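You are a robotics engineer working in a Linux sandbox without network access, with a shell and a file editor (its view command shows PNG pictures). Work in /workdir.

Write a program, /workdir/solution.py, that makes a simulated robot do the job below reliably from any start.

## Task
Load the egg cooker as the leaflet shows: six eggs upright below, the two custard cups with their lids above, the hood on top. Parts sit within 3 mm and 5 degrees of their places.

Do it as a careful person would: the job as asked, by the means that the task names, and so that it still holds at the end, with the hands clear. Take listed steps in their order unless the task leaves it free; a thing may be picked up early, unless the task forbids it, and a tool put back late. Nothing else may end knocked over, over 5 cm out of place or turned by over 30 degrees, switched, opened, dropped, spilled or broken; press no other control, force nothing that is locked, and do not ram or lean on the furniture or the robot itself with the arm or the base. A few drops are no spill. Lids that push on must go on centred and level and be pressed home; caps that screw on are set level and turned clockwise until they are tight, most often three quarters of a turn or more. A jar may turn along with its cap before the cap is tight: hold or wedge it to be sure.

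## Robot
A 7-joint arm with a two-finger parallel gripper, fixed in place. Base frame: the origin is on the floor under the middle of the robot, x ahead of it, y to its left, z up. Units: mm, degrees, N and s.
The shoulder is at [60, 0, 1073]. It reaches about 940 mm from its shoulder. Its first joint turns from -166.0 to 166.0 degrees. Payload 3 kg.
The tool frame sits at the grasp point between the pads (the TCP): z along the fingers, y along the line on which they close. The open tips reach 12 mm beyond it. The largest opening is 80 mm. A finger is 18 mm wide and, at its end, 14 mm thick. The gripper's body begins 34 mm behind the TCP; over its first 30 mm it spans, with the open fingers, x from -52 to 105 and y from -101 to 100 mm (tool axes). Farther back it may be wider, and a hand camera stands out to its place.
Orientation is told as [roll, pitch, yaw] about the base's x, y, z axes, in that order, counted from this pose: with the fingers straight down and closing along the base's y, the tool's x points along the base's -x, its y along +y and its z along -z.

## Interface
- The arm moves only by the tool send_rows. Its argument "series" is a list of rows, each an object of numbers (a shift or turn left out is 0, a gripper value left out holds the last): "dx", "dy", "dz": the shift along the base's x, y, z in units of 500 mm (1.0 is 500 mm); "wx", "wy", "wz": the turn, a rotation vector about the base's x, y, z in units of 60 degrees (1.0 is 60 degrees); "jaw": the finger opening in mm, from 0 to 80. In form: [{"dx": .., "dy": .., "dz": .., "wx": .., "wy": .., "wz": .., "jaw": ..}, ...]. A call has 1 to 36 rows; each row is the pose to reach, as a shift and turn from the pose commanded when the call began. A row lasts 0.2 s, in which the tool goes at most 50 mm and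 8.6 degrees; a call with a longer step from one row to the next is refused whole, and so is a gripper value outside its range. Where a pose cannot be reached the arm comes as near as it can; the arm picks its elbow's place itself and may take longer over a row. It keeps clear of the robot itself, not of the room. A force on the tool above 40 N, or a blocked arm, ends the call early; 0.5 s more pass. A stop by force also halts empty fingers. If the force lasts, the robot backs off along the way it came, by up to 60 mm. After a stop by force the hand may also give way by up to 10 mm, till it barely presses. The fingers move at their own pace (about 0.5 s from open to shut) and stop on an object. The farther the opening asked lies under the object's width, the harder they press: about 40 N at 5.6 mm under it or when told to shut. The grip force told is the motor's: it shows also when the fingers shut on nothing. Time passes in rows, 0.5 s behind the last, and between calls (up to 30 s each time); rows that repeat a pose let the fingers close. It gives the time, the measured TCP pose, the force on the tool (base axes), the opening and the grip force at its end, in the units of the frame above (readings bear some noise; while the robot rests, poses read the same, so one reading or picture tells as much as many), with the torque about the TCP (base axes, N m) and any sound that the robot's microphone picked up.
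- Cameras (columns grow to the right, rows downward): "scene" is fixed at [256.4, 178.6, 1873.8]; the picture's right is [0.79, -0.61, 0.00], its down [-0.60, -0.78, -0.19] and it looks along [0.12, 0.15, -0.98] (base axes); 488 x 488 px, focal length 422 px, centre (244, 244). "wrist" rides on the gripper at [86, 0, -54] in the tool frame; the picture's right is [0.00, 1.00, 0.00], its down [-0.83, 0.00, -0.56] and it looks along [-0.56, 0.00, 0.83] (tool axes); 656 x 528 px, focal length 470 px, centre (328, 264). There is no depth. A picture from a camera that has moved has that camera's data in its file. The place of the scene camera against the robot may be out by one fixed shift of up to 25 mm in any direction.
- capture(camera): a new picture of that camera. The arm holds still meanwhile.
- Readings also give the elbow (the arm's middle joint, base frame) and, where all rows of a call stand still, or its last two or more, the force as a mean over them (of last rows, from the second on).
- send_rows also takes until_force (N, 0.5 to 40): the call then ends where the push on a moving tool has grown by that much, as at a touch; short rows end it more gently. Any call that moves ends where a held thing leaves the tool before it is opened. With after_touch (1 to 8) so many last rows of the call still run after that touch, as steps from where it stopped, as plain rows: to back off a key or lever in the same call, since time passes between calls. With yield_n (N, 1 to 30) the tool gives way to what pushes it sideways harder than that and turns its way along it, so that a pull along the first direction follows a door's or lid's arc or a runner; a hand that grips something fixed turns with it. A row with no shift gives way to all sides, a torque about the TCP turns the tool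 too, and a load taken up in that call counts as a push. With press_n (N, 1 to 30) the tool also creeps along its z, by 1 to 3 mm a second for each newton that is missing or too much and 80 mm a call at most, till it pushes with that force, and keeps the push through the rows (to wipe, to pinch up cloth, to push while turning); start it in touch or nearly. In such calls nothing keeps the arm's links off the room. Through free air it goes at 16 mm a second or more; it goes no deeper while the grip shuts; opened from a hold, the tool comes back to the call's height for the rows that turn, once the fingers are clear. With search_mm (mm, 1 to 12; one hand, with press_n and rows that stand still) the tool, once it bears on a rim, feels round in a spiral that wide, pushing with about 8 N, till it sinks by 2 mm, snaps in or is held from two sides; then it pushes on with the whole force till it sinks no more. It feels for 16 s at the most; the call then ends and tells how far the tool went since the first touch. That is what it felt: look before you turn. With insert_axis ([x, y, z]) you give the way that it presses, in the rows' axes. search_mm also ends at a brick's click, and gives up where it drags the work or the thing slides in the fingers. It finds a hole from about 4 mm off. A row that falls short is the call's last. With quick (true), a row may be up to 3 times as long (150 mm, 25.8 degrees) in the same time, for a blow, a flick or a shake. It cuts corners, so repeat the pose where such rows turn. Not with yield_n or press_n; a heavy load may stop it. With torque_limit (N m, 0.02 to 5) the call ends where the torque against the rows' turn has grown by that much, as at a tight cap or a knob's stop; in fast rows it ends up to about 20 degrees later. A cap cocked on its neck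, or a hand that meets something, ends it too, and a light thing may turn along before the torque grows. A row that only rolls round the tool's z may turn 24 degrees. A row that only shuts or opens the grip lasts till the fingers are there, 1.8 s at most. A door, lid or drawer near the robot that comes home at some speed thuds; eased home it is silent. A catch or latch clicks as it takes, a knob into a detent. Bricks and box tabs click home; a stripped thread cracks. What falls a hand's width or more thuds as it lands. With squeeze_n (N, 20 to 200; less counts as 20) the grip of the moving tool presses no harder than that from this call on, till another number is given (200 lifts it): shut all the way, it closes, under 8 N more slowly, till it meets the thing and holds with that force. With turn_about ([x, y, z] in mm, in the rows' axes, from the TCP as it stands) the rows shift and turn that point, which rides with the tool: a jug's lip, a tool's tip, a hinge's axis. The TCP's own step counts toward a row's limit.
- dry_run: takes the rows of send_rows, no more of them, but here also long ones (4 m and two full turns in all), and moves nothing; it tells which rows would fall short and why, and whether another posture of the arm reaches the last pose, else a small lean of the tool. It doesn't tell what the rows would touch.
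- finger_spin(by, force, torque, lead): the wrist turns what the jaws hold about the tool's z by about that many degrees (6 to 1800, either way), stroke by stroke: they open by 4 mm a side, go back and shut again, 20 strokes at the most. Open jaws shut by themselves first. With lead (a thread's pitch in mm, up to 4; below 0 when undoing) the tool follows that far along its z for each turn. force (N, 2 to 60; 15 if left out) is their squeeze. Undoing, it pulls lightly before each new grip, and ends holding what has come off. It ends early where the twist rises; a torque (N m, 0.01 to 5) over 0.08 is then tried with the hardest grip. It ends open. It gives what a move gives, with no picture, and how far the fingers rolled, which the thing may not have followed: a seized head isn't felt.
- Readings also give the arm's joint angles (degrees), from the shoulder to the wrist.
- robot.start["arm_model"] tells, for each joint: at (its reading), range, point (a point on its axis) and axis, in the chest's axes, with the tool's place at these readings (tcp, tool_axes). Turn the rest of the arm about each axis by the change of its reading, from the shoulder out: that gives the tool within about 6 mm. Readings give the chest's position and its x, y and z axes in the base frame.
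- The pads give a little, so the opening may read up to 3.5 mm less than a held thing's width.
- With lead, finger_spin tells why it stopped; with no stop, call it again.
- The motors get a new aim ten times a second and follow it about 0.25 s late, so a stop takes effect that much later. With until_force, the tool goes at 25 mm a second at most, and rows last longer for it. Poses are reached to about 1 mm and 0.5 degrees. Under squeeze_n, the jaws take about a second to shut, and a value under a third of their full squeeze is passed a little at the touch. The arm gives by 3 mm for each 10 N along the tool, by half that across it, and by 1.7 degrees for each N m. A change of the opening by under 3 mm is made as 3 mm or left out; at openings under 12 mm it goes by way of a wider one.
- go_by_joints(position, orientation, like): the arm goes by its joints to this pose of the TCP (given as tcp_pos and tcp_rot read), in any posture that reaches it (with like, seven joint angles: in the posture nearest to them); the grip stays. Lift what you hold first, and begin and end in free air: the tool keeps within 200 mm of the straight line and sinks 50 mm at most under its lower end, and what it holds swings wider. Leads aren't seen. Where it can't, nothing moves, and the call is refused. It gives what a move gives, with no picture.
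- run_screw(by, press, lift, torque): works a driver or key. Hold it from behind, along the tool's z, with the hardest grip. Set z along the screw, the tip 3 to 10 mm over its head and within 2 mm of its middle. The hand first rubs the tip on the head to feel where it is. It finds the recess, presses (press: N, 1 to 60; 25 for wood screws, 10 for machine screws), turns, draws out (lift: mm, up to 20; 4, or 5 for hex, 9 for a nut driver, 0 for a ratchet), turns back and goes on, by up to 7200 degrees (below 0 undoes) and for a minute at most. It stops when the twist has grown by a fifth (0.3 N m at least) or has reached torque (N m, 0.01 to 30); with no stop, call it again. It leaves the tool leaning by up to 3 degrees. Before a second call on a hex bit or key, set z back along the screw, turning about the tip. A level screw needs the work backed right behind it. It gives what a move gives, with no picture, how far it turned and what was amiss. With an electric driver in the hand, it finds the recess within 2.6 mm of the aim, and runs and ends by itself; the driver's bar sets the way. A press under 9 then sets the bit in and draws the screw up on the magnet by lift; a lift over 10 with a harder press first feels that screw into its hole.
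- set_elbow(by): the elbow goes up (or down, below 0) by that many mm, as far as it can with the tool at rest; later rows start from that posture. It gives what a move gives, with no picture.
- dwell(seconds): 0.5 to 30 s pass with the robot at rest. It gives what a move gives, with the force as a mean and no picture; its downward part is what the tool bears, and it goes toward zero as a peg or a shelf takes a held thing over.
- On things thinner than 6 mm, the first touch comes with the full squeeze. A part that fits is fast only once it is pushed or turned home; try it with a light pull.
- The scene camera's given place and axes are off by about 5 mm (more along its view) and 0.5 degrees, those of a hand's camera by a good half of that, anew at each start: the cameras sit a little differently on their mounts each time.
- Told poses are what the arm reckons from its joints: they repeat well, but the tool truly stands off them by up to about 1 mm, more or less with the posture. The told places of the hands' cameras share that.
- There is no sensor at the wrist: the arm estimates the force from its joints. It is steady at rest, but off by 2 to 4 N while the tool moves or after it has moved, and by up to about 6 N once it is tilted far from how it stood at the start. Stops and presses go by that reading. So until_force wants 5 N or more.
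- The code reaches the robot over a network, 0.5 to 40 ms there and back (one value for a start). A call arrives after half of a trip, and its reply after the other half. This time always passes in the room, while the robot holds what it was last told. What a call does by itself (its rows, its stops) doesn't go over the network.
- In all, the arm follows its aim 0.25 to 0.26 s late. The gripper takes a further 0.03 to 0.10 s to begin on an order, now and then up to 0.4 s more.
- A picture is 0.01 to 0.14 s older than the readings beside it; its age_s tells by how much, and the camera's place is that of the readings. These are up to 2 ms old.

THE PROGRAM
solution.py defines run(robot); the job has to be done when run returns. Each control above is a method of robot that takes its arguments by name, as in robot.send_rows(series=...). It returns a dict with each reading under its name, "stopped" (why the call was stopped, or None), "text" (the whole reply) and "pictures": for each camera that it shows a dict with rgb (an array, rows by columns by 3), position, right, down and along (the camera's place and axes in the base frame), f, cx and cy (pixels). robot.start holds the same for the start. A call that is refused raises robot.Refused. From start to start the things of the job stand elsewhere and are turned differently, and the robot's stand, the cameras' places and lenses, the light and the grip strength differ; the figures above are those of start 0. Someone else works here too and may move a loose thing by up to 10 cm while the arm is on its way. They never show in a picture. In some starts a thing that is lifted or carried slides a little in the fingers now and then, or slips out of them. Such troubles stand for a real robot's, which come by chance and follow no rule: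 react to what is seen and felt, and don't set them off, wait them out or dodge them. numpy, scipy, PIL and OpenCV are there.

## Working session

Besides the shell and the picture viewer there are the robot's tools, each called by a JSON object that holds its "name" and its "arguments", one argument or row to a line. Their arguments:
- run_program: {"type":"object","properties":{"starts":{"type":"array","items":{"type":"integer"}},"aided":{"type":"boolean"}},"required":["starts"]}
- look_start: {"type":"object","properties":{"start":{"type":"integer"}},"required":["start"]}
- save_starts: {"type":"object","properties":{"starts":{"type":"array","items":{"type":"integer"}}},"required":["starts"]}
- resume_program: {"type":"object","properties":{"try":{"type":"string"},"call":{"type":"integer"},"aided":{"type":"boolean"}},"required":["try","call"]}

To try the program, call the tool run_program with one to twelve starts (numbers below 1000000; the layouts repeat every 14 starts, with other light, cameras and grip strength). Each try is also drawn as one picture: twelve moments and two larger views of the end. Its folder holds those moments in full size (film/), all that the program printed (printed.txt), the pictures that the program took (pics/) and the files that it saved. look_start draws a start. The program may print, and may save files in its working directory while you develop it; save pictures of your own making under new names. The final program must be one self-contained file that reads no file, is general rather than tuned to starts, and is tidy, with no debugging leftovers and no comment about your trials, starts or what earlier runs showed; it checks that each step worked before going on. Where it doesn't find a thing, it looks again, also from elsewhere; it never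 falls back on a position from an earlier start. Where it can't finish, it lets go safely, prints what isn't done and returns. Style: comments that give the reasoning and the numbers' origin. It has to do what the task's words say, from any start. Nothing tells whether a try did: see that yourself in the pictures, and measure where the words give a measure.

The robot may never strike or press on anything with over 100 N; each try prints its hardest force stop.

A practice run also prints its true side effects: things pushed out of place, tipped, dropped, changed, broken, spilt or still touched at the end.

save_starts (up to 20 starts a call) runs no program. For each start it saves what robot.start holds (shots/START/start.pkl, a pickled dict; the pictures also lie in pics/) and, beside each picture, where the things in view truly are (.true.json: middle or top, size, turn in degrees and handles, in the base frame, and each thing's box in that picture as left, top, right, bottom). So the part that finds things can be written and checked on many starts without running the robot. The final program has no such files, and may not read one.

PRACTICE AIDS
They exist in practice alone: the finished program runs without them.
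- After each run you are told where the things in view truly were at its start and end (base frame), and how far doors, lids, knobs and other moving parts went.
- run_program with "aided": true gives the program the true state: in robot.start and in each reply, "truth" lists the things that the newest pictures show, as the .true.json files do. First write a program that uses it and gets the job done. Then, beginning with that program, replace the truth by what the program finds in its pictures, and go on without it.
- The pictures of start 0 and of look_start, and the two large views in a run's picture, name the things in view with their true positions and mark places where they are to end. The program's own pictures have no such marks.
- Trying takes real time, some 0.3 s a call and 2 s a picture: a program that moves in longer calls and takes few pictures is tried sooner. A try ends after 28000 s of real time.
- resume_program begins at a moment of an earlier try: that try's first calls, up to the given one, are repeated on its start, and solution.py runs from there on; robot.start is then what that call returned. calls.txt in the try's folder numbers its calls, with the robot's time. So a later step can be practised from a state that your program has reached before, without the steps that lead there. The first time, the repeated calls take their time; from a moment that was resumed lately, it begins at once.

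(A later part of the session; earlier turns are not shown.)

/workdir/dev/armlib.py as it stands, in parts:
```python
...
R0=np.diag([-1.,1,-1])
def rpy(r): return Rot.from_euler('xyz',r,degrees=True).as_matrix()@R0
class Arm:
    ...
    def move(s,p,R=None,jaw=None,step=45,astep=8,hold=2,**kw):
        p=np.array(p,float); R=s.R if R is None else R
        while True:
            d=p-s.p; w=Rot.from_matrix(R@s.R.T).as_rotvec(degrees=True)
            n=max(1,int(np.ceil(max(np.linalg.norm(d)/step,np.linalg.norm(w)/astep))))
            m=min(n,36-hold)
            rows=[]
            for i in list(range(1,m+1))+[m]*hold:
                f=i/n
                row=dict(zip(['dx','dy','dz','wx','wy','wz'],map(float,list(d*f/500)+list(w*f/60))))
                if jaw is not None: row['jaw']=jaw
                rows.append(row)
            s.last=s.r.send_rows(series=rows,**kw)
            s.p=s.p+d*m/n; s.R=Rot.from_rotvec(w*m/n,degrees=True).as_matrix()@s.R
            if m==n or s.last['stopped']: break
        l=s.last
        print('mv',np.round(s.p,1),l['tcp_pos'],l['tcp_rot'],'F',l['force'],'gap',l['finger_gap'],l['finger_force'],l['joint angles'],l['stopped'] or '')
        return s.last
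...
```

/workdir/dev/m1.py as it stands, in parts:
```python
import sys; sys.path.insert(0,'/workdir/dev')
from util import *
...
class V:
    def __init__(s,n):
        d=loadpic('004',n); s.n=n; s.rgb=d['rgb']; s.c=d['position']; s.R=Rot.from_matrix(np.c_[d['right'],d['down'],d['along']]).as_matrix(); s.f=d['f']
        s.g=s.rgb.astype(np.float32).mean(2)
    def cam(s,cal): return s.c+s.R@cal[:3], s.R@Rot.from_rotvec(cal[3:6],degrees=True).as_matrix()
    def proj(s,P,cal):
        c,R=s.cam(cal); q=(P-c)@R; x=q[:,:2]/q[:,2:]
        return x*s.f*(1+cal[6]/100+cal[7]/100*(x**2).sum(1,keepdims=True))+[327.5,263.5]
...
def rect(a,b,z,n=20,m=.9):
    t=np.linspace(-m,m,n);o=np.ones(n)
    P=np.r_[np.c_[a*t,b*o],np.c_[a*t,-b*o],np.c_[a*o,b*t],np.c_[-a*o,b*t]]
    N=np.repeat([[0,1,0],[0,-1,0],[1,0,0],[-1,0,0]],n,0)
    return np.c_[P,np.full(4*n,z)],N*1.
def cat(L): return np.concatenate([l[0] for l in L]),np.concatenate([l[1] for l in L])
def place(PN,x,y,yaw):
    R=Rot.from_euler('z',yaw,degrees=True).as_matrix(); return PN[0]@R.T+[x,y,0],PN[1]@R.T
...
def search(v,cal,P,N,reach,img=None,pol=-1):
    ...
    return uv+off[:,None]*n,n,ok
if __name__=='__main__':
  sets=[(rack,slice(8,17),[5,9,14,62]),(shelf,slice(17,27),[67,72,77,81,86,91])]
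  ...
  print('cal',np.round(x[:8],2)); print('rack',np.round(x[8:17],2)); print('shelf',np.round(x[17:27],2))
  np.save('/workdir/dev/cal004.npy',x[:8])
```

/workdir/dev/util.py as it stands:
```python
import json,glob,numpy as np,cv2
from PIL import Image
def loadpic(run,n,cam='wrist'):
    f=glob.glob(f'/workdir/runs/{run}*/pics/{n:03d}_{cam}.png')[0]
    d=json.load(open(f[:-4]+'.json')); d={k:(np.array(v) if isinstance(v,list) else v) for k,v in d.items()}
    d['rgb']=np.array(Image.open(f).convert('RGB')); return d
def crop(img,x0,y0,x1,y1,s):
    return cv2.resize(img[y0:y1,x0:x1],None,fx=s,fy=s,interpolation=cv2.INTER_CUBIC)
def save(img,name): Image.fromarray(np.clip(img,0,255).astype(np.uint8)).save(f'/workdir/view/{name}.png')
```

```bash
cd /workdir; cat > dev/m2.py <<'E'
import sys; sys.path.insert(0,'/workdir/dev')
from m1 import *
cal=np.load('/workdir/dev/cal004.npy')
def section(views,R,t,axis,sgn,rng,zr,span,S=16,gain=1,chan=None):
    ys=np.arange(rng[0],rng[1],1/S); zs=np.arange(zr[1],zr[0],-1/S); Y,Z=np.meshgrid(ys,zs); outs=[]
    for v in views:
        acc=0;cnt=0
        im=v.rgb.astype(np.float32)
        for s in np.linspace(span[0],span[1],31):
            P=np.c_[np.full(Y.size,s),sgn*Y.ravel(),Z.ravel()] if axis==0 else np.c_[sgn*Y.ravel(),np.full(Y.size,s),Z.ravel()]
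            uv=v.proj(P@R.T+t,cal).astype(np.float32).reshape(*Y.shape,2)
            ok=((uv[...,0]>2)&(uv[...,0]<653)&(uv[...,1]>2)&(uv[...,1]<525))[...,None]
            acc=acc+ok*cv2.remap(im,uv[...,0],uv[...,1],cv2.INTER_CUBIC); cnt=cnt+ok
        a=(acc/np.maximum(cnt,1)).astype(np.float32); a=cv2.GaussianBlur(a,(0,0),1.5)
        g=np.sqrt((cv2.Sobel(a,-1,1,0)**2+cv2.Sobel(a,-1,0,1)**2).sum(2)); outs.append(np.sqrt(g)*gain)
    cols=np.array([[1,0,0],[0,1,0],[0,0.3,1],[.6,.6,0],[.6,0,.6],[0,.6,.6]])
    img=sum(o[...,None]*c*60 for o,c in zip(outs,cols)); img=np.clip(img,0,255).astype(np.uint8).copy()
    for y in range(int(rng[0]),int(rng[1])):
        if y%5==0: x=int((y-rng[0])*S); cv2.line(img,(x,0),(x,2000),(110,110,110),1); cv2.putText(img,str(y),(x+2,12),0,.4,(255,255,255))
    for z in range(int(zr[0]),int(zr[1])):
        if z%5==0: y=int((zr[1]-z)*S); cv2.line(img,(0,y),(2000,y),(110,110,110),1); cv2.putText(img,str(z),(2,y-2),0,.4,(255,255,255))
    return img
if __name__=='__main__':
    R=Rot.from_euler('z',-45,degrees=True).as_matrix(); t=np.array([419.1,462.4,748])+R@[0,4,0]
    a=section([V(81),V(86),V(72)],R,t,0,1,(48,80),(25,65),(-50,50))
    b=section([V(81),V(91),V(96)],R,t,1,-1,(80,112),(25,65),(-20,30))
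    c=section([V(81),V(86),V(67)],R,t,0,-1,(48,80),(25,65),(20,70))
    save(np.hstack([a,b,c]),'a')
E
python3 dev/m2.py
```

```text
(no output)
```

View /workdir/view/a.png

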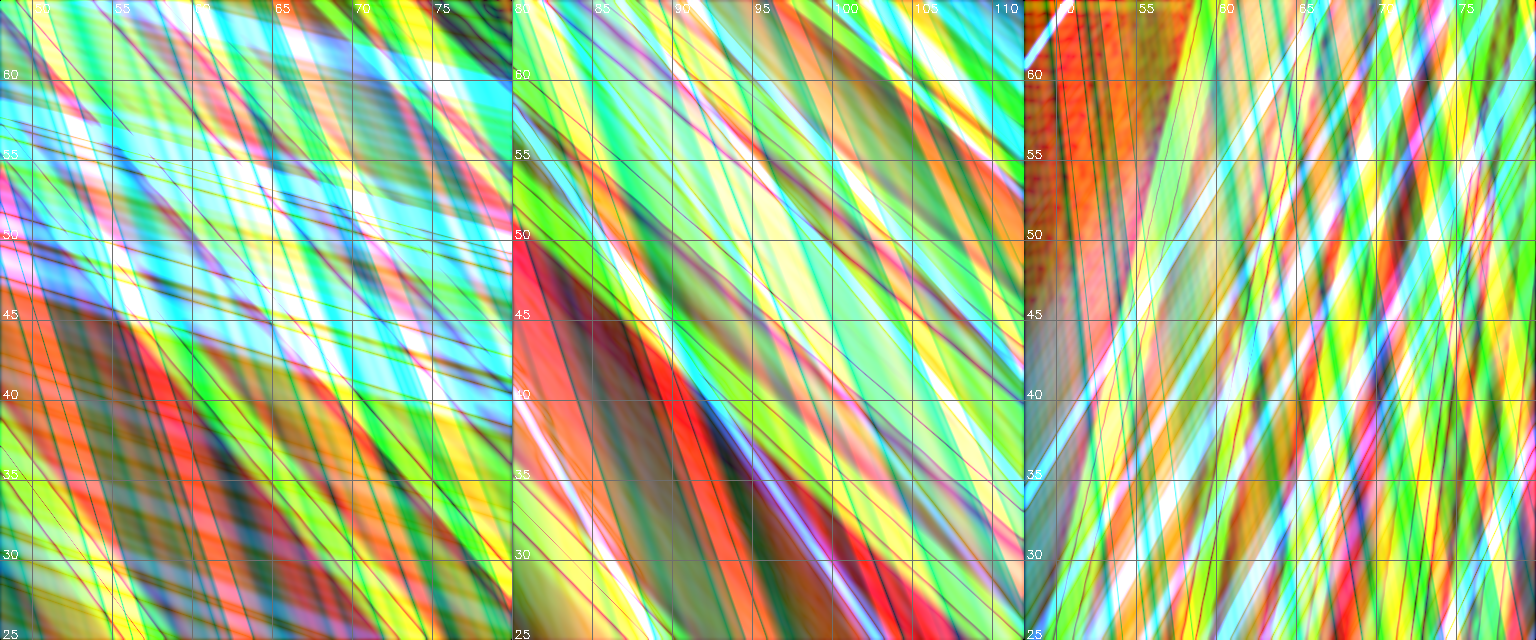

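```bash
cd /workdir; cat > dev/m3.py <<'E'
import sys; sys.path.insert(0,'/workdir/dev')
from m1 import *
from scipy.ndimage import maximum_filter
cal=np.load('/workdir/dev/cal004.npy')
def V3(n,run):
    v=V.__new__(V); d=loadpic(run,n); v.n=n; v.rgb=d['rgb']; v.c=d['position']; v.R=Rot.from_matrix(np.c_[d['right'],d['down'],d['along']]).as_matrix(); v.f=d['f']; v.g=v.rgb.astype(np.float32).mean(2); return v
def sect(views,R,t,a,b,dr,zr,S=8,inner=None,m=.7,cal=cal):
    ds=np.arange(dr[0],dr[1],1/S); zs=np.arange(zr[1],zr[0],-1/S); D,Z=np.meshgrid(ds,zs); outs=[]
    for v in views:
        im=v.rgb.astype(np.float32); co=(v.cam(cal)[0]-t)@R
        for ax,sg in ((0,1),(0,-1),(1,1),(1,-1)):
            h=(b,a)[ax]; L=(a,b)[ax]
            face=(h-sg*co[1-ax])/(co[2]-np.mean(zr))
            if inner is not None and not inner(face): continue
            acc=0;cnt=0
            for s in np.linspace(-L*m,L*m,25):
                P=np.c_[np.full(D.size,s),sg*(h+D.ravel()),Z.ravel()]
                if ax: P=P[:,[1,0,2]]
                uv=v.proj(P@R.T+t,cal).astype(np.float32).reshape(*D.shape,2)
                ok=((uv[...,0]>2)&(uv[...,0]<653)&(uv[...,1]>2)&(uv[...,1]<525)&~((uv[...,1]>395)&(abs(uv[...,0]-328)>170)))
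                if not ok.all(): continue
                acc=acc+cv2.remap(im,uv[...,0],uv[...,1],cv2.INTER_CUBIC); cnt+=1
            if cnt<5: continue
            A=cv2.GaussianBlur((acc/cnt).astype(np.float32),(0,0),1.)
            g=np.sqrt((cv2.Sobel(A,-1,1,0)**2+cv2.Sobel(A,-1,0,1)**2).sum(2)); outs.append(np.sqrt(g/(g.mean()+1e-6)))
    sc=np.mean(outs,0); 
    pk=np.argwhere((sc==maximum_filter(sc,9)))
    L=sorted([(round(float(sc[i,j]),2),round(float(ds[j]),2),round(float(zs[i]),2)) for i,j in pk],reverse=True)[:10]
    print(len(outs),L)
    img=cv2.applyColorMap(np.clip((sc-sc.min())/(sc.max()-sc.min())*255,0,255).astype(np.uint8),cv2.COLORMAP_INFERNO)[...,::-1]
    img=cv2.resize(img,None,fx=2,fy=2); S*=2
    for y in range(int(dr[0]),int(dr[1])):
        if y%5==0: x=int((y-dr[0])*S); cv2.line(img,(x,0),(x,2000),(110,110,110),1); cv2.putText(img,str(y),(x+2,12),0,.4,(255,255,255))
    for z in range(int(zr[0]),int(zr[1])):
        if z%5==0: y=int((zr[1]-z)*S); cv2.line(img,(0,y),(2000,y),(110,110,110),1); cv2.putText(img,str(z),(2,y-2),0,.4,(255,255,255))
    return img
if __name__=='__main__':
    vs=[V(n) for n in (81,86,91,96,72,48,52)]+[V3(n,'003') for n in (2,22,25)]
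    # centre from the green/grey boundary inside and the inner step
    x=np.array([421.9,465.2,-45,9,52,-7,47.])
    def mod(x): return place(cat([rect(95+x[3],63+x[3],748+x[4],20,.75),rect(95+x[5],63+x[5],748+x[6],20,.8)]),*x[:3])
    for reach in (5,3,2,2):
        obs=[]
        for v in vs:
            P,N=mod(x); im=v.rgb.astype(np.float32)
            q1,n1,o1=search(v,cal,P[:80],N[:80],reach,im[...,2].copy(),-1); q2,n2,o2=search(v,cal,P[80:],N[80:],reach,None,1)
            d=v.cam(cal)[0]-P; facing=(d*N).sum(1)/np.linalg.norm(d,axis=1)
            obs.append((v,np.r_[q1,q2],np.r_[n1,n2],np.r_[o1,o2]&(facing<-.1)))
        o=least_squares(lambda x:np.concatenate([((v.proj(mod(x)[0],cal)-q)*n).sum(1)[ok] for v,q,n,ok in obs]),x,loss='cauchy',f_scale=.5); x=o.x
        print(np.round(x,2),len(o.fun),np.median(abs(o.fun)))
    R=Rot.from_euler('z',x[2],degrees=True).as_matrix(); t=np.array([x[0],x[1],748])
    a=sect(vs,R,t,95,63,(-12,17),(38,64),inner=lambda f:f>.1)
    b=sect(vs,R,t,95,63,(-12,17),(38,64),inner=lambda f:f<.1)
    save(np.hstack([a,b]),'a')
E
python3 dev/m3.py
```

```text
[422.15 465.5  -45.01   7.16  52.45  -7.07  46.35] 819 0.21699960985742378
[422.13 465.5  -45.01   7.19  52.44  -7.07  46.36] 827 0.22314112765217917
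[422.13 465.5  -45.01   7.19  52.44  -7.07  46.36] 827 0.2245781192624112
[422.13 465.5  -45.01   7.19  52.44  -7.07  46.36] 827 0.22545155105939432
20 [(2.7, -7.0, 46.25), (2.59, 7.12, 52.5), (1.99, 12.0, 60.38), (1.58, 0.75, 46.5), (1.45, -11.5, 58.88), (1.38, -10.88, 56.88), (1.37, -10.88, 57.62), (1.36, 9.12, 60.38), (1.36, -11.62, 60.25), (1.35, 4.12, 43.38)]
7 [(2.26, 12.38, 52.62), (2.26, -7.38, 44.62), (2.15, -7.25, 45.62), (2.11, 12.25, 53.88), (1.95, 12.12, 60.25), (1.92, 12.0, 59.25), (1.76, 7.12, 56.12), (1.66, 9.62, 44.62), (1.65, 9.75, 45.25), (1.65, 9.12, 43.12)]
```

View /workdir/view/a.png

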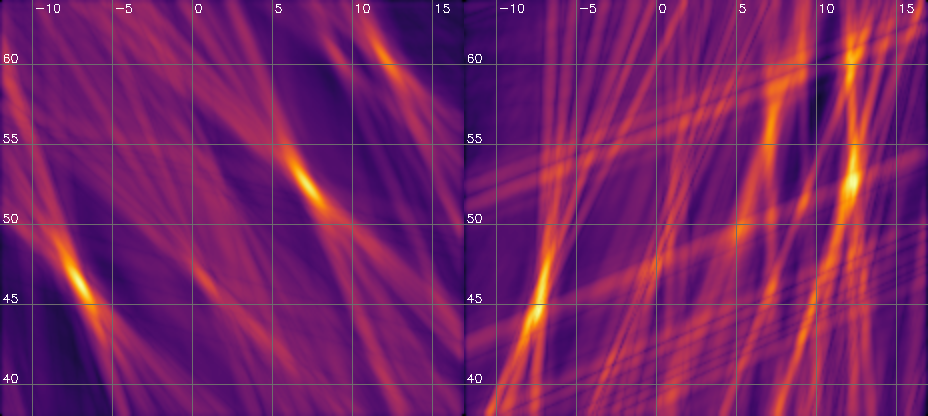

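```bash
cd /workdir; cat > dev/m4.py <<'E'
import sys; sys.path.insert(0,'/workdir/dev')
from util import *
outs=[]
for n in (19,43,115,129):
    im=loadpic('004',n)['rgb'][::-1,::-1].astype(np.float32)
    R,G,B=im[...,0],im[...,1],im[...,2]
    if n==19:
        w=im[80:140,150:400].reshape(-1,3); print('wood',w.mean(0),np.linalg.eigh(np.cov(w.T)))
        print('board',im[440:500,200:500].reshape(-1,3).mean(0),im[440:500,200:500].reshape(-1,3).std(0),'glass/board',im[370:385,200:300].reshape(-1,3).mean(0),'glass/wood',im[200:215,200:380].reshape(-1,3).mean(0))
    if n==129: print('egg',im[230:270,300:360].reshape(-1,3).mean(0),im[290:310,300:360].reshape(-1,3).mean(0),'wood',im[380:450,400:560].reshape(-1,3).mean(0))
    L=np.log(cv2.GaussianBlur(im,(0,0),.8)+1); 
    f1=L[...,1]-L[...,0]; f2=L[...,2]-L[...,0]
    f3=(L[...,1]-L[...,0])-.42*(L[...,2]-L[...,0])
    f4=G-.66*R
    nm=lambda f:np.clip((f-np.percentile(f,3))/(np.percentile(f,97)-np.percentile(f,3))*255,0,255)
    outs.append(np.vstack([nm(f2),nm(f3),nm(f4)]))
save(cv2.resize(np.hstack(outs),None,fx=.65,fy=.65,interpolation=cv2.INTER_AREA),'a')
E
python3 dev/m4.py
```

```text
wood [185.3176  128.367    79.08653] EighResult(eigenvalues=array([  0.86108261, 143.26481594, 483.73617881]), eigenvectors=array([[ 0.37605338, -0.41098555, -0.83046658],
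       [-0.79628704,  0.31497011, -0.51645016],
       [ 0.47382571,  0.8555026 , -0.20881689]]))
board [69.03772  59.266834 52.9265  ] [2.9441779 2.61261   2.3983176] glass/board [68.70533  60.175335 52.20933 ] glass/wood [158.34482  116.185555  79.00148 ]
egg [166.6375  108.29625  69.59333] [147.95833   91.25166   55.044167] wood [147.99724   98.97348   60.813213]
```

View /workdir/view/a.png

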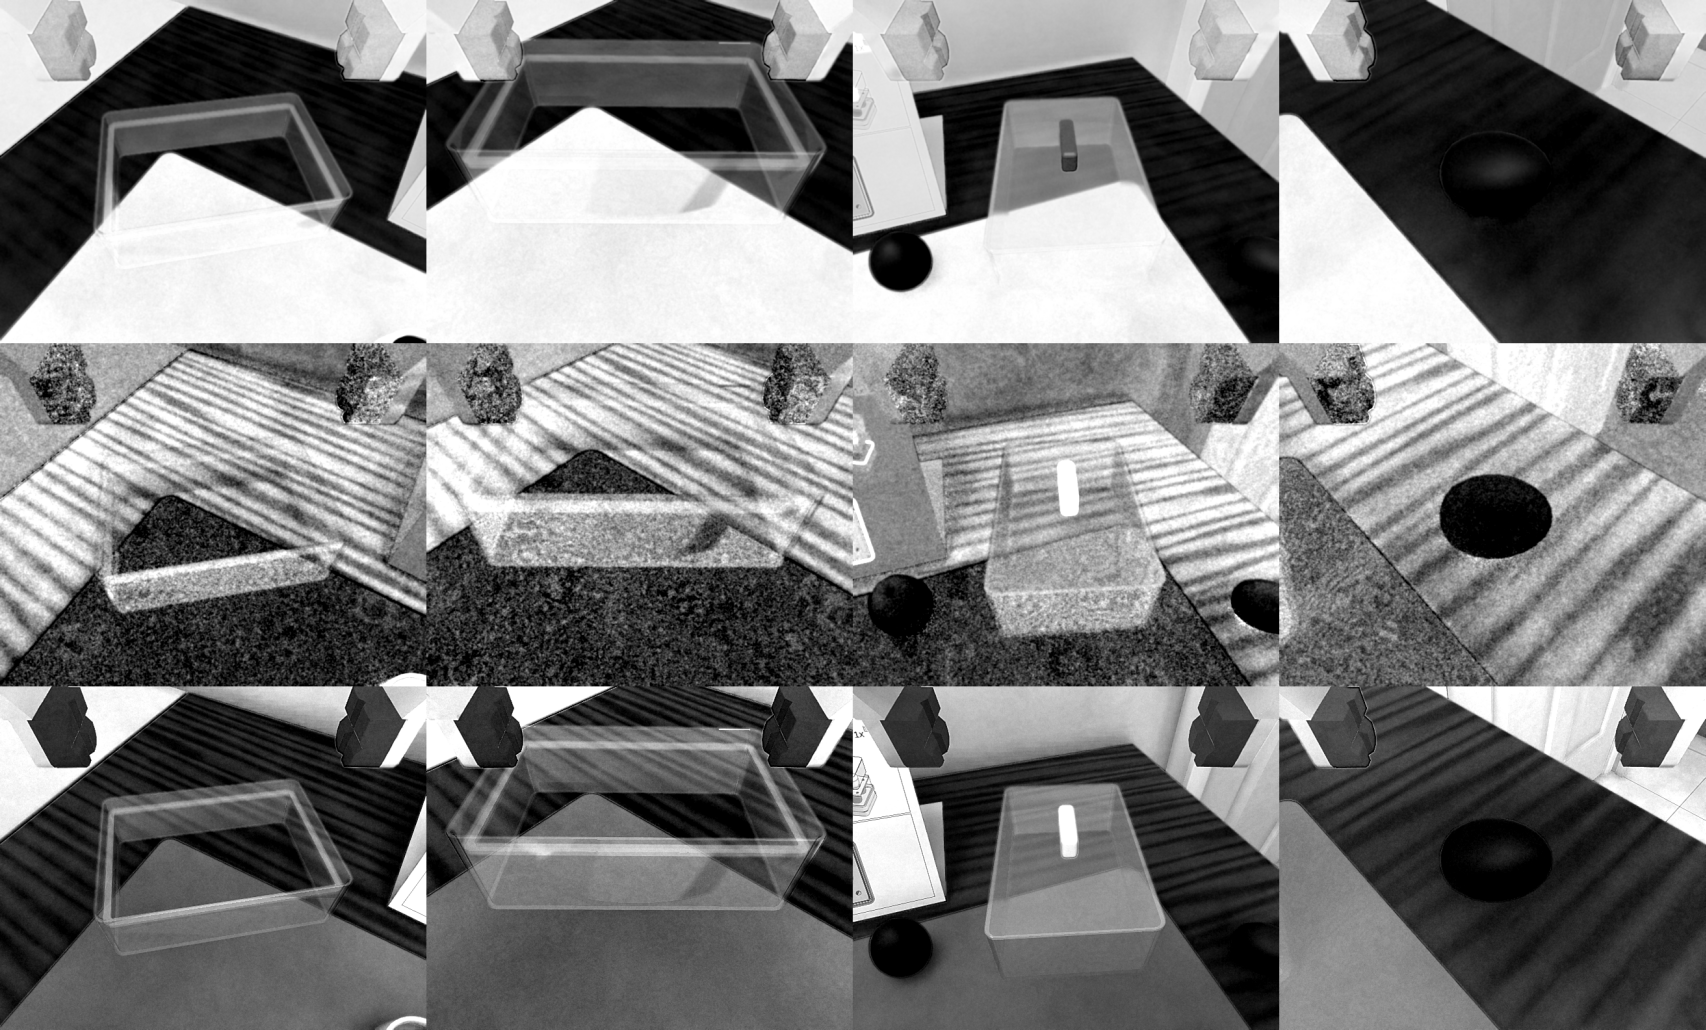

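```bash
cd /workdir; cat > dev/m5.py <<'E'
import sys; sys.path.insert(0,'/workdir/dev')
from m3 import *
def hullprof(v,mask,c,zs,rmax=32,side=0):
    a=np.linspace(0,2*np.pi,180); out=[]
    cam=v.cam(cal)[0]; d=np.array(c)-cam[:2]; d/=np.linalg.norm(d); lat=np.array([-d[1],d[0]])
    U=np.c_[np.cos(a),np.sin(a)]
    if side: U=U[(U@lat)*side>0]
    for z in zs:
        best=0
        for r in np.arange(1,rmax,.05):
            uv=v.proj(np.c_[U*r+c,np.full(len(U),z)],cal).astype(np.float32)
            if cv2.remap(mask,uv[:,:1].copy(),uv[:,1:].copy(),cv2.INTER_LINEAR).min()<.5: break
            best=r
        out.append(best)
    return np.array(out)
def grid(v,c,zr,rr,S=10):
    # rectify on the vertical plane through the axis, facing the camera
    cam=v.cam(cal)[0]; d=np.array(c)-cam[:2]; d/=np.linalg.norm(d); lat=np.array([d[1],-d[0],0])
    ys=np.arange(-rr,rr,1/S); zs=np.arange(zr[1],zr[0],-1/S); Y,Z=np.meshgrid(ys,zs)
    P=np.r_[c,748.3]+Y.reshape(-1,1)*lat+Z.reshape(-1,1)*[0,0,1]
    uv=v.proj(P,cal).astype(np.float32).reshape(*Y.shape,2)
    img=cv2.remap(v.rgb,uv[...,0],uv[...,1],cv2.INTER_CUBIC); img=(255*(img/255.)**.6).astype(np.uint8)
    for y in range(-rr,rr):
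        if y%5==0: x=int((y+rr)*S); cv2.line(img,(x,0),(x,2000),(255,255,255),1); cv2.putText(img,str(y),(x+2,12),0,.35,(255,255,0))
    for z in range(zr[0],zr[1]):
        if z%5==0: y=int((zr[1]-z)*S); cv2.line(img,(0,y),(2000,y),(255,255,255),1); cv2.putText(img,str(z),(2,y-2),0,.35,(255,255,0))
    return img
if __name__=='__main__':
    # egg: fit r = R*sin(t)*(1 - k cos t), z = H/2 (1+cos t) on silhouettes in several views
    ims=[grid(V(105),[509.3,323.6],(-12,52),32,9),grid(V(105),[452.3,242.5],(-12,52),32,9),grid(V(110),[607.2,375.5],(-4,60),32,9)]
    save(np.hstack(ims),'a')
    v=V(105); L=np.log(v.rgb.astype(np.float32)+1); m=((L[...,2]-L[...,0])>-.05).astype(np.float32)
    m=cv2.morphologyEx(m,cv2.MORPH_CLOSE,np.ones((5,5)))
    zs=np.arange(0,27,1.)
    print('lid',np.c_[zs,hullprof(v,m,[452.3,242.5],748.3+zs,side=1),hullprof(v,m,[452.3,242.5],748.3+zs,side=-1)].round(1).tolist())
    zs=np.arange(0,30,2.)
    print('cup',np.c_[zs,hullprof(v,m,[509.3,323.6],748.3+zs,side=-1)].round(1).tolist())
E
python3 dev/m5.py
```

```text
lid [[0.0, 22.8, 22.7], [1.0, 23.7, 23.7], [2.0, 24.7, 24.7], [3.0, 25.7, 25.6], [4.0, 26.6, 26.6], [5.0, 27.5, 27.6], [6.0, 27.9, 28.6], [7.0, 28.2, 29.1], [8.0, 28.3, 29.2], [9.0, 28.3, 28.8], [10.0, 27.0, 27.3], [11.0, 25.4, 25.7], [12.0, 23.9, 24.2], [13.0, 22.4, 22.8], [14.0, 20.7, 21.3], [15.0, 19.2, 19.8], [16.0, 17.7, 18.3], [17.0, 16.3, 16.8], [18.0, 14.8, 15.2], [19.0, 13.5, 13.9], [20.0, 12.1, 12.6], [21.0, 10.8, 11.4], [22.0, 9.7, 10.2], [23.0, 8.7, 9.3], [24.0, 7.9, 8.6], [25.0, 6.7, 7.3], [26.0, 5.5, 5.8]]
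cup [[0.0, 20.5], [2.0, 23.2], [4.0, 23.3], [6.0, 23.4], [8.0, 23.7], [10.0, 24.8], [12.0, 25.9], [14.0, 27.0], [16.0, 27.8], [18.0, 28.0], [20.0, 28.1], [22.0, 28.3], [24.0, 23.9], [26.0, 17.7], [28.0, 11.4]]
```

View /workdir/view/a.png

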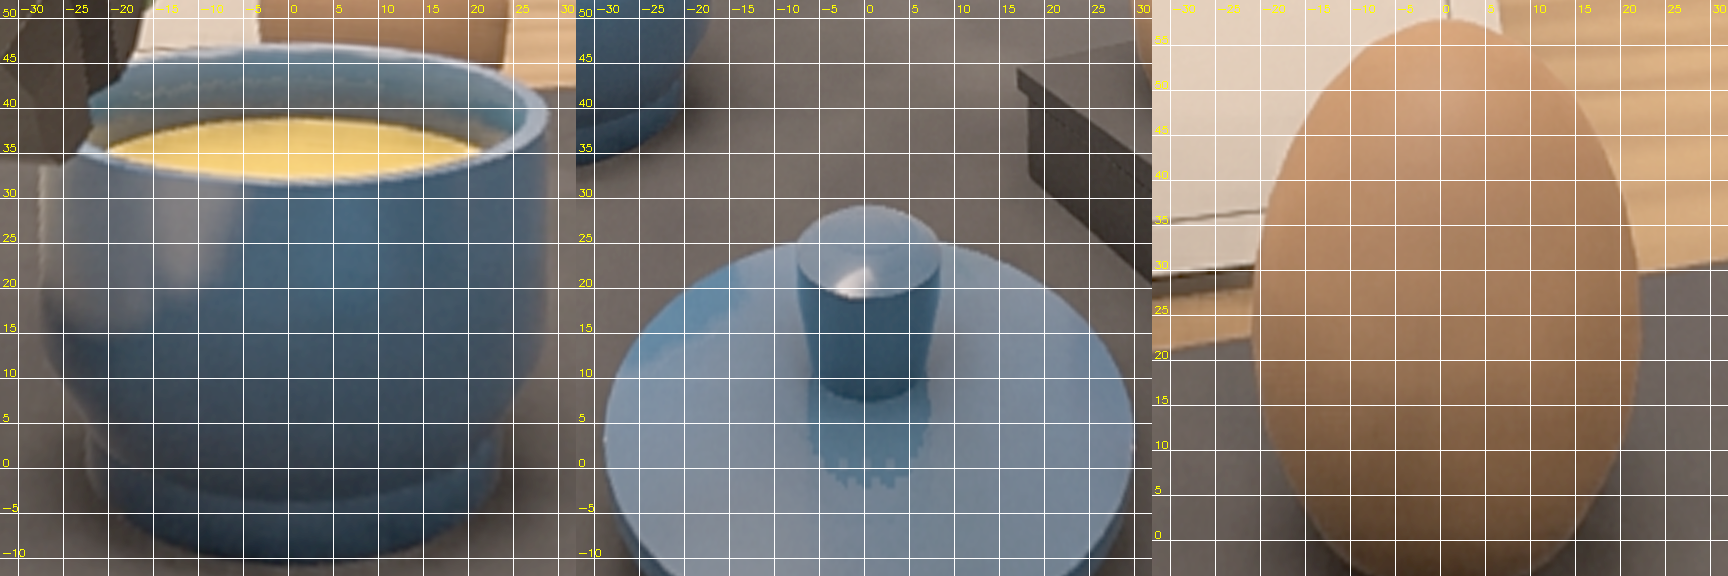

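```bash
cd /workdir; cat dev/armlib.py > solution.py; sed -i "s/^        print('mv'/        if hold==3: print('mv'/" solution.py; cat >> solution.py <<'E'
def run(robot):
    a=Arm(robot); out=[]
    sc=robot.start['pictures']['scene']; c=sc['position']; al=sc['along']; rt=sc['right']; dn=sc['down']
    p=c+al*520
    a.move([300,350,1150]); 
    for j in (80,60,43,25,12,6,0):
        a.move(a.p,jaw=j); a.move(a.p,jaw=j); r=robot.capture(camera='wrist'); print(r['finger_gap'])
    for yaw,pitch,roll in ((0,0,0),(75,0,0),(165,0,0),(165,-45,0),(165,45,0),(75,0,45),(75,0,-45)):
        a.move(p-[0,0,60],rpy([0,0,(yaw+Rot.from_matrix(a.R@R0).as_euler('xyz',degrees=True)[2])/2]),jaw=80)
        a.move(p-[0,0,60],rpy([roll,pitch,yaw]),hold=3)
        r=robot.capture(camera='scene'); out.append({k:r[k] for k in ('tcp_pos','tcp_rot','pictures','joint angles')})
    pickle.dump(out,open('hand.pkl','wb'))
E
```

```text
(no output)
```

{"name": "run_program", "arguments": {
  "starts": [4]
}}

```text
start 4: the program crashed; ended at 5 s after 4 calls; force stops 0; side effects: none; picture: runs/006_start4/film.png
truly, at the start (base frame, mm): egg rack middle [204.0, 550.0, 769.0], turned -45.0 degrees; egg middle [741.0, -25.0, 762.0], turned 178.0 degrees; egg middle [627.0, 163.0, 782.0], turned -45.0 degrees; egg middle [627.0, 76.0, 782.0], turned -45.0 degrees; egg middle [695.0, 243.0, 776.0], turned -125.0 degrees; egg middle [518.0, 141.0, 776.0], turned 113.0 degrees; egg middle [715.0, 76.0, 782.0], turned -45.0 degrees; steam collar middle [319.0, 757.0, 778.0], turned -43.0 degrees; cup shelf middle [416.0, 317.0, 766.0], turned -45.0 degrees; custard cup middle [426.0, 554.0, 768.0], turned -45.0 degrees; cup lid middle [344.0, 474.0, 761.0], turned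 -55.0 degrees; custard cup middle [732.0, 343.0, 768.0], turned 140.0 degrees; cup lid middle [557.0, 232.0, 761.0], turned -45.0 degrees; steam hood middle [858.0, 161.0, 792.0], turned 92.0 degrees; black work board middle [486.0, 387.0, 752.0], turned -45.0 degrees; egg cooker middle [526.0, 427.0, 778.0], turned -45.0 degrees
truly, at the end (base frame, mm): egg rack middle [204.0, 550.0, 769.0], turned -45.0 degrees; egg middle [741.0, -25.0, 762.0], turned 178.0 degrees; egg middle [627.0, 163.0, 782.0], turned -45.0 degrees; egg middle [627.0, 76.0, 782.0], turned -45.0 degrees; egg middle [695.0, 243.0, 776.0], turned -125.0 degrees; egg middle [518.0, 141.0, 776.0], turned 113.0 degrees; egg middle [715.0, 76.0, 782.0], turned -45.0 degrees; steam collar middle [319.0, 757.0, 778.0], turned -43.0 degrees; cup shelf middle [416.0, 317.0, 766.0], turned -45.0 degrees; custard cup middle [426.0, 554.0, 768.0], turned -45.0 degrees; cup lid middle [344.0, 474.0, 761.0], turned -55.0 degrees; custard cup middle [732.0, 343.0, 768.0], turned 140.0 degrees; cup lid middle [557.0, 232.0, 761.0], turned -45.0 degrees; steam hood middle [858.0, 161.0, 792.0], turned 92.0 degrees; black work board middle [486.0, 387.0, 752.0], turned -45.0 degrees
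Traceback (most recent call last):
  File "solution.py", line 39, in run
    a.move(a.p,jaw=j); a.move(a.p,jaw=j); r=robot.capture(camera='wrist'); print(r['finger_gap'])
                                                                                 ~^^^^^^^^^^^^^^
KeyError: 'finger_gap'
```

```bash
cd /workdir; sed -i "s/print(r\['finger_gap'\])/print(a.last['finger_gap'], [k for k in r if k!='truth'])/; s/out.append({k:r\[k\] for k in ('tcp_pos','tcp_rot','pictures','joint angles')})/out.append({**{k:a.last[k] for k in ('tcp_pos','tcp_rot','joint angles')},'pictures':r['pictures']})/" solution.py
```

```text
(no output)
```

{"name": "run_program", "arguments": {
  "starts": [4],
  "aided": true
}}

```text
start 4: the program ran to its end; ended at 48 s after 43 calls; force stops 0; side effects: none; picture: runs/007_start4/film.png
truly, at the start (base frame, mm): egg rack middle [204.0, 550.0, 769.0], turned -45.0 degrees; egg middle [741.0, -25.0, 762.0], turned 178.0 degrees; egg middle [627.0, 163.0, 782.0], turned -45.0 degrees; egg middle [627.0, 76.0, 782.0], turned -45.0 degrees; egg middle [695.0, 243.0, 776.0], turned -125.0 degrees; egg middle [518.0, 141.0, 776.0], turned 113.0 degrees; egg middle [715.0, 76.0, 782.0], turned -45.0 degrees; steam collar middle [319.0, 757.0, 778.0], turned -43.0 degrees; cup shelf middle [416.0, 317.0, 766.0], turned -45.0 degrees; custard cup middle [426.0, 554.0, 768.0], turned -45.0 degrees; cup lid middle [344.0, 474.0, 761.0], turned -55.0 degrees; custard cup middle [732.0, 343.0, 768.0], turned 140.0 degrees; cup lid middle [557.0, 232.0, 761.0], turned -45.0 degrees; steam hood middle [858.0, 161.0, 792.0], turned 92.0 degrees; black work board middle [486.0, 387.0, 752.0], turned -45.0 degrees; egg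 cooker middle [526.0, 427.0, 778.0], turned -45.0 degrees
truly, at the end (base frame, mm): egg rack middle [204.0, 550.0, 769.0], turned -45.0 degrees; egg middle [695.0, 243.0, 776.0], turned -125.0 degrees; steam collar middle [319.0, 757.0, 778.0], turned -43.0 degrees; cup shelf middle [416.0, 317.0, 766.0], turned -45.0 degrees; custard cup middle [426.0, 554.0, 768.0], turned -45.0 degrees; cup lid middle [344.0, 474.0, 761.0], turned -55.0 degrees; custard cup middle [732.0, 343.0, 768.0], turned 140.0 degrees; steam hood middle [858.0, 161.0, 792.0], turned 92.0 degrees
80.0 ['stopped', 'text', 'taken', 'pictures']
60.0 ['stopped', 'text', 'taken', 'pictures']
43.0 ['stopped', 'text', 'taken', 'pictures']
25.1 ['stopped', 'text', 'taken', 'pictures']
12.0 ['stopped', 'text', 'taken', 'pictures']
6.0 ['stopped', 'text', 'taken', 'pictures']
0.0 ['stopped', 'text', 'taken', 'pictures']
mv [  40.2  471.8 1120.5] [40.0, 471.4, 1121.0] [0.0, 0.1, -0.1] F [-1.1, -0.6, 0.1] gap 80.0 0.1 [40.6, -22.6, 46.2, 127.2, 17.3, 69.7, 78.5] 
mv [  40.2  471.8 1120.5] [40.1, 472.1, 1120.0] [0.1, 0.0, 75.1] F [0.1, 0.5, 0.0] gap 80.0 0.1 [52.8, -18.7, 36.0, 127.4, 11.8, 68.4, 7.8] 
mv [  40.2  471.8 1120.5] [40.4, 472.1, 1120.4] [0.1, 0.2, 164.8] F [-0.9, 0.4, -0.2] gap 80.0 0.0 [64.6, -16.5, 25.5, 127.4, 7.4, 67.9, -78.5] 
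mv [  40.2  471.8 1120.5] [40.3, 471.9, 1120.4] [0.1, -44.9, 165.1] F [-0.8, 1.8, 0.1] gap 80.0 0.0 [68.7, -16.1, 8.0, 134.3, 51.0, 70.4, -110.8] 
mv [  40.2  471.8 1120.5] [40.0, 472.3, 1120.8] [0.1, 44.9, 165.1] F [-2.6, -2.6, 0.7] gap 80.0 0.1 [62.8, -2.5, 44.3, 116.4, -35.2, 92.2, -51.1] 
mv [  40.2  471.8 1120.5] [40.1, 472.2, 1120.8] [44.7, -0.1, 74.9] F [-1.6, 1.2, 0.5] gap 80.0 0.1 [59.2, -16.9, 16.7, 134.3, 53.1, 72.0, -22.0] 
mv [  40.2  471.8 1120.5] [40.2, 471.9, 1120.5] [-45.0, -0.1, 74.9] F [-2.8, -1.6, 0.4] gap 80.0 0.1 [48.3, -3.5, 58.4, 116.6, -34.4, 91.6, 38.4]
```

```bash
cd /workdir; cat > dev/m6.py <<'E'
import sys,pickle; sys.path.insert(0,'/workdir/dev')
from util import *
from armlib import rpy
import itertools
out=pickle.load(open(glob.glob('/workdir/runs/007*/hand.pkl')[0],'rb'))
ims=[]
boxes=[((-32,32),(-102,102),(-126,-34)),((-9,9),(40,54),(-9,12)),((-9,9),(-54,-40),(-9,12)),((60,105),(-22,22),(-90,-50))]
for o in out:
    p=o['pictures']['scene']; R=rpy(o['tcp_rot']); t=np.array(o['tcp_pos']); Rc=np.c_[p['right'],p['down'],p['along']]
    def pr(P):
        q=(np.array(P)@R.T+t-p['position'])@Rc; return q[...,:2]/q[...,2:]*p['f']+243.5
    c=pr([0,0,-70]).astype(int); S=1.6; x0,y0=np.clip(c-140,0,208)
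    im=crop(p['rgb'],x0,y0,x0+280,y0+280,S)
    for b in boxes:
        C=np.array(list(itertools.product(*b))); uv=(pr(C)-[x0,y0]+.5)*S
        for i,j in itertools.combinations(range(8),2):
            if (C[i]!=C[j]).sum()==1: cv2.line(im,tuple(uv[i].astype(int)),tuple(uv[j].astype(int)),(255,0,0),1)
    ims.append(im)
fs=sorted(glob.glob('/workdir/runs/007*/pics/*wrist.png'))
ims.append(np.vstack([cv2.resize(np.array(Image.open(f).convert('RGB'))[378:],(448,112)) for f in (fs[1],fs[3],fs[5],fs[7])]))
save(np.vstack([np.hstack(ims[:4]),np.hstack(ims[4:])]),'a')
E
python3 dev/m6.py
```

```text
(no output)
```

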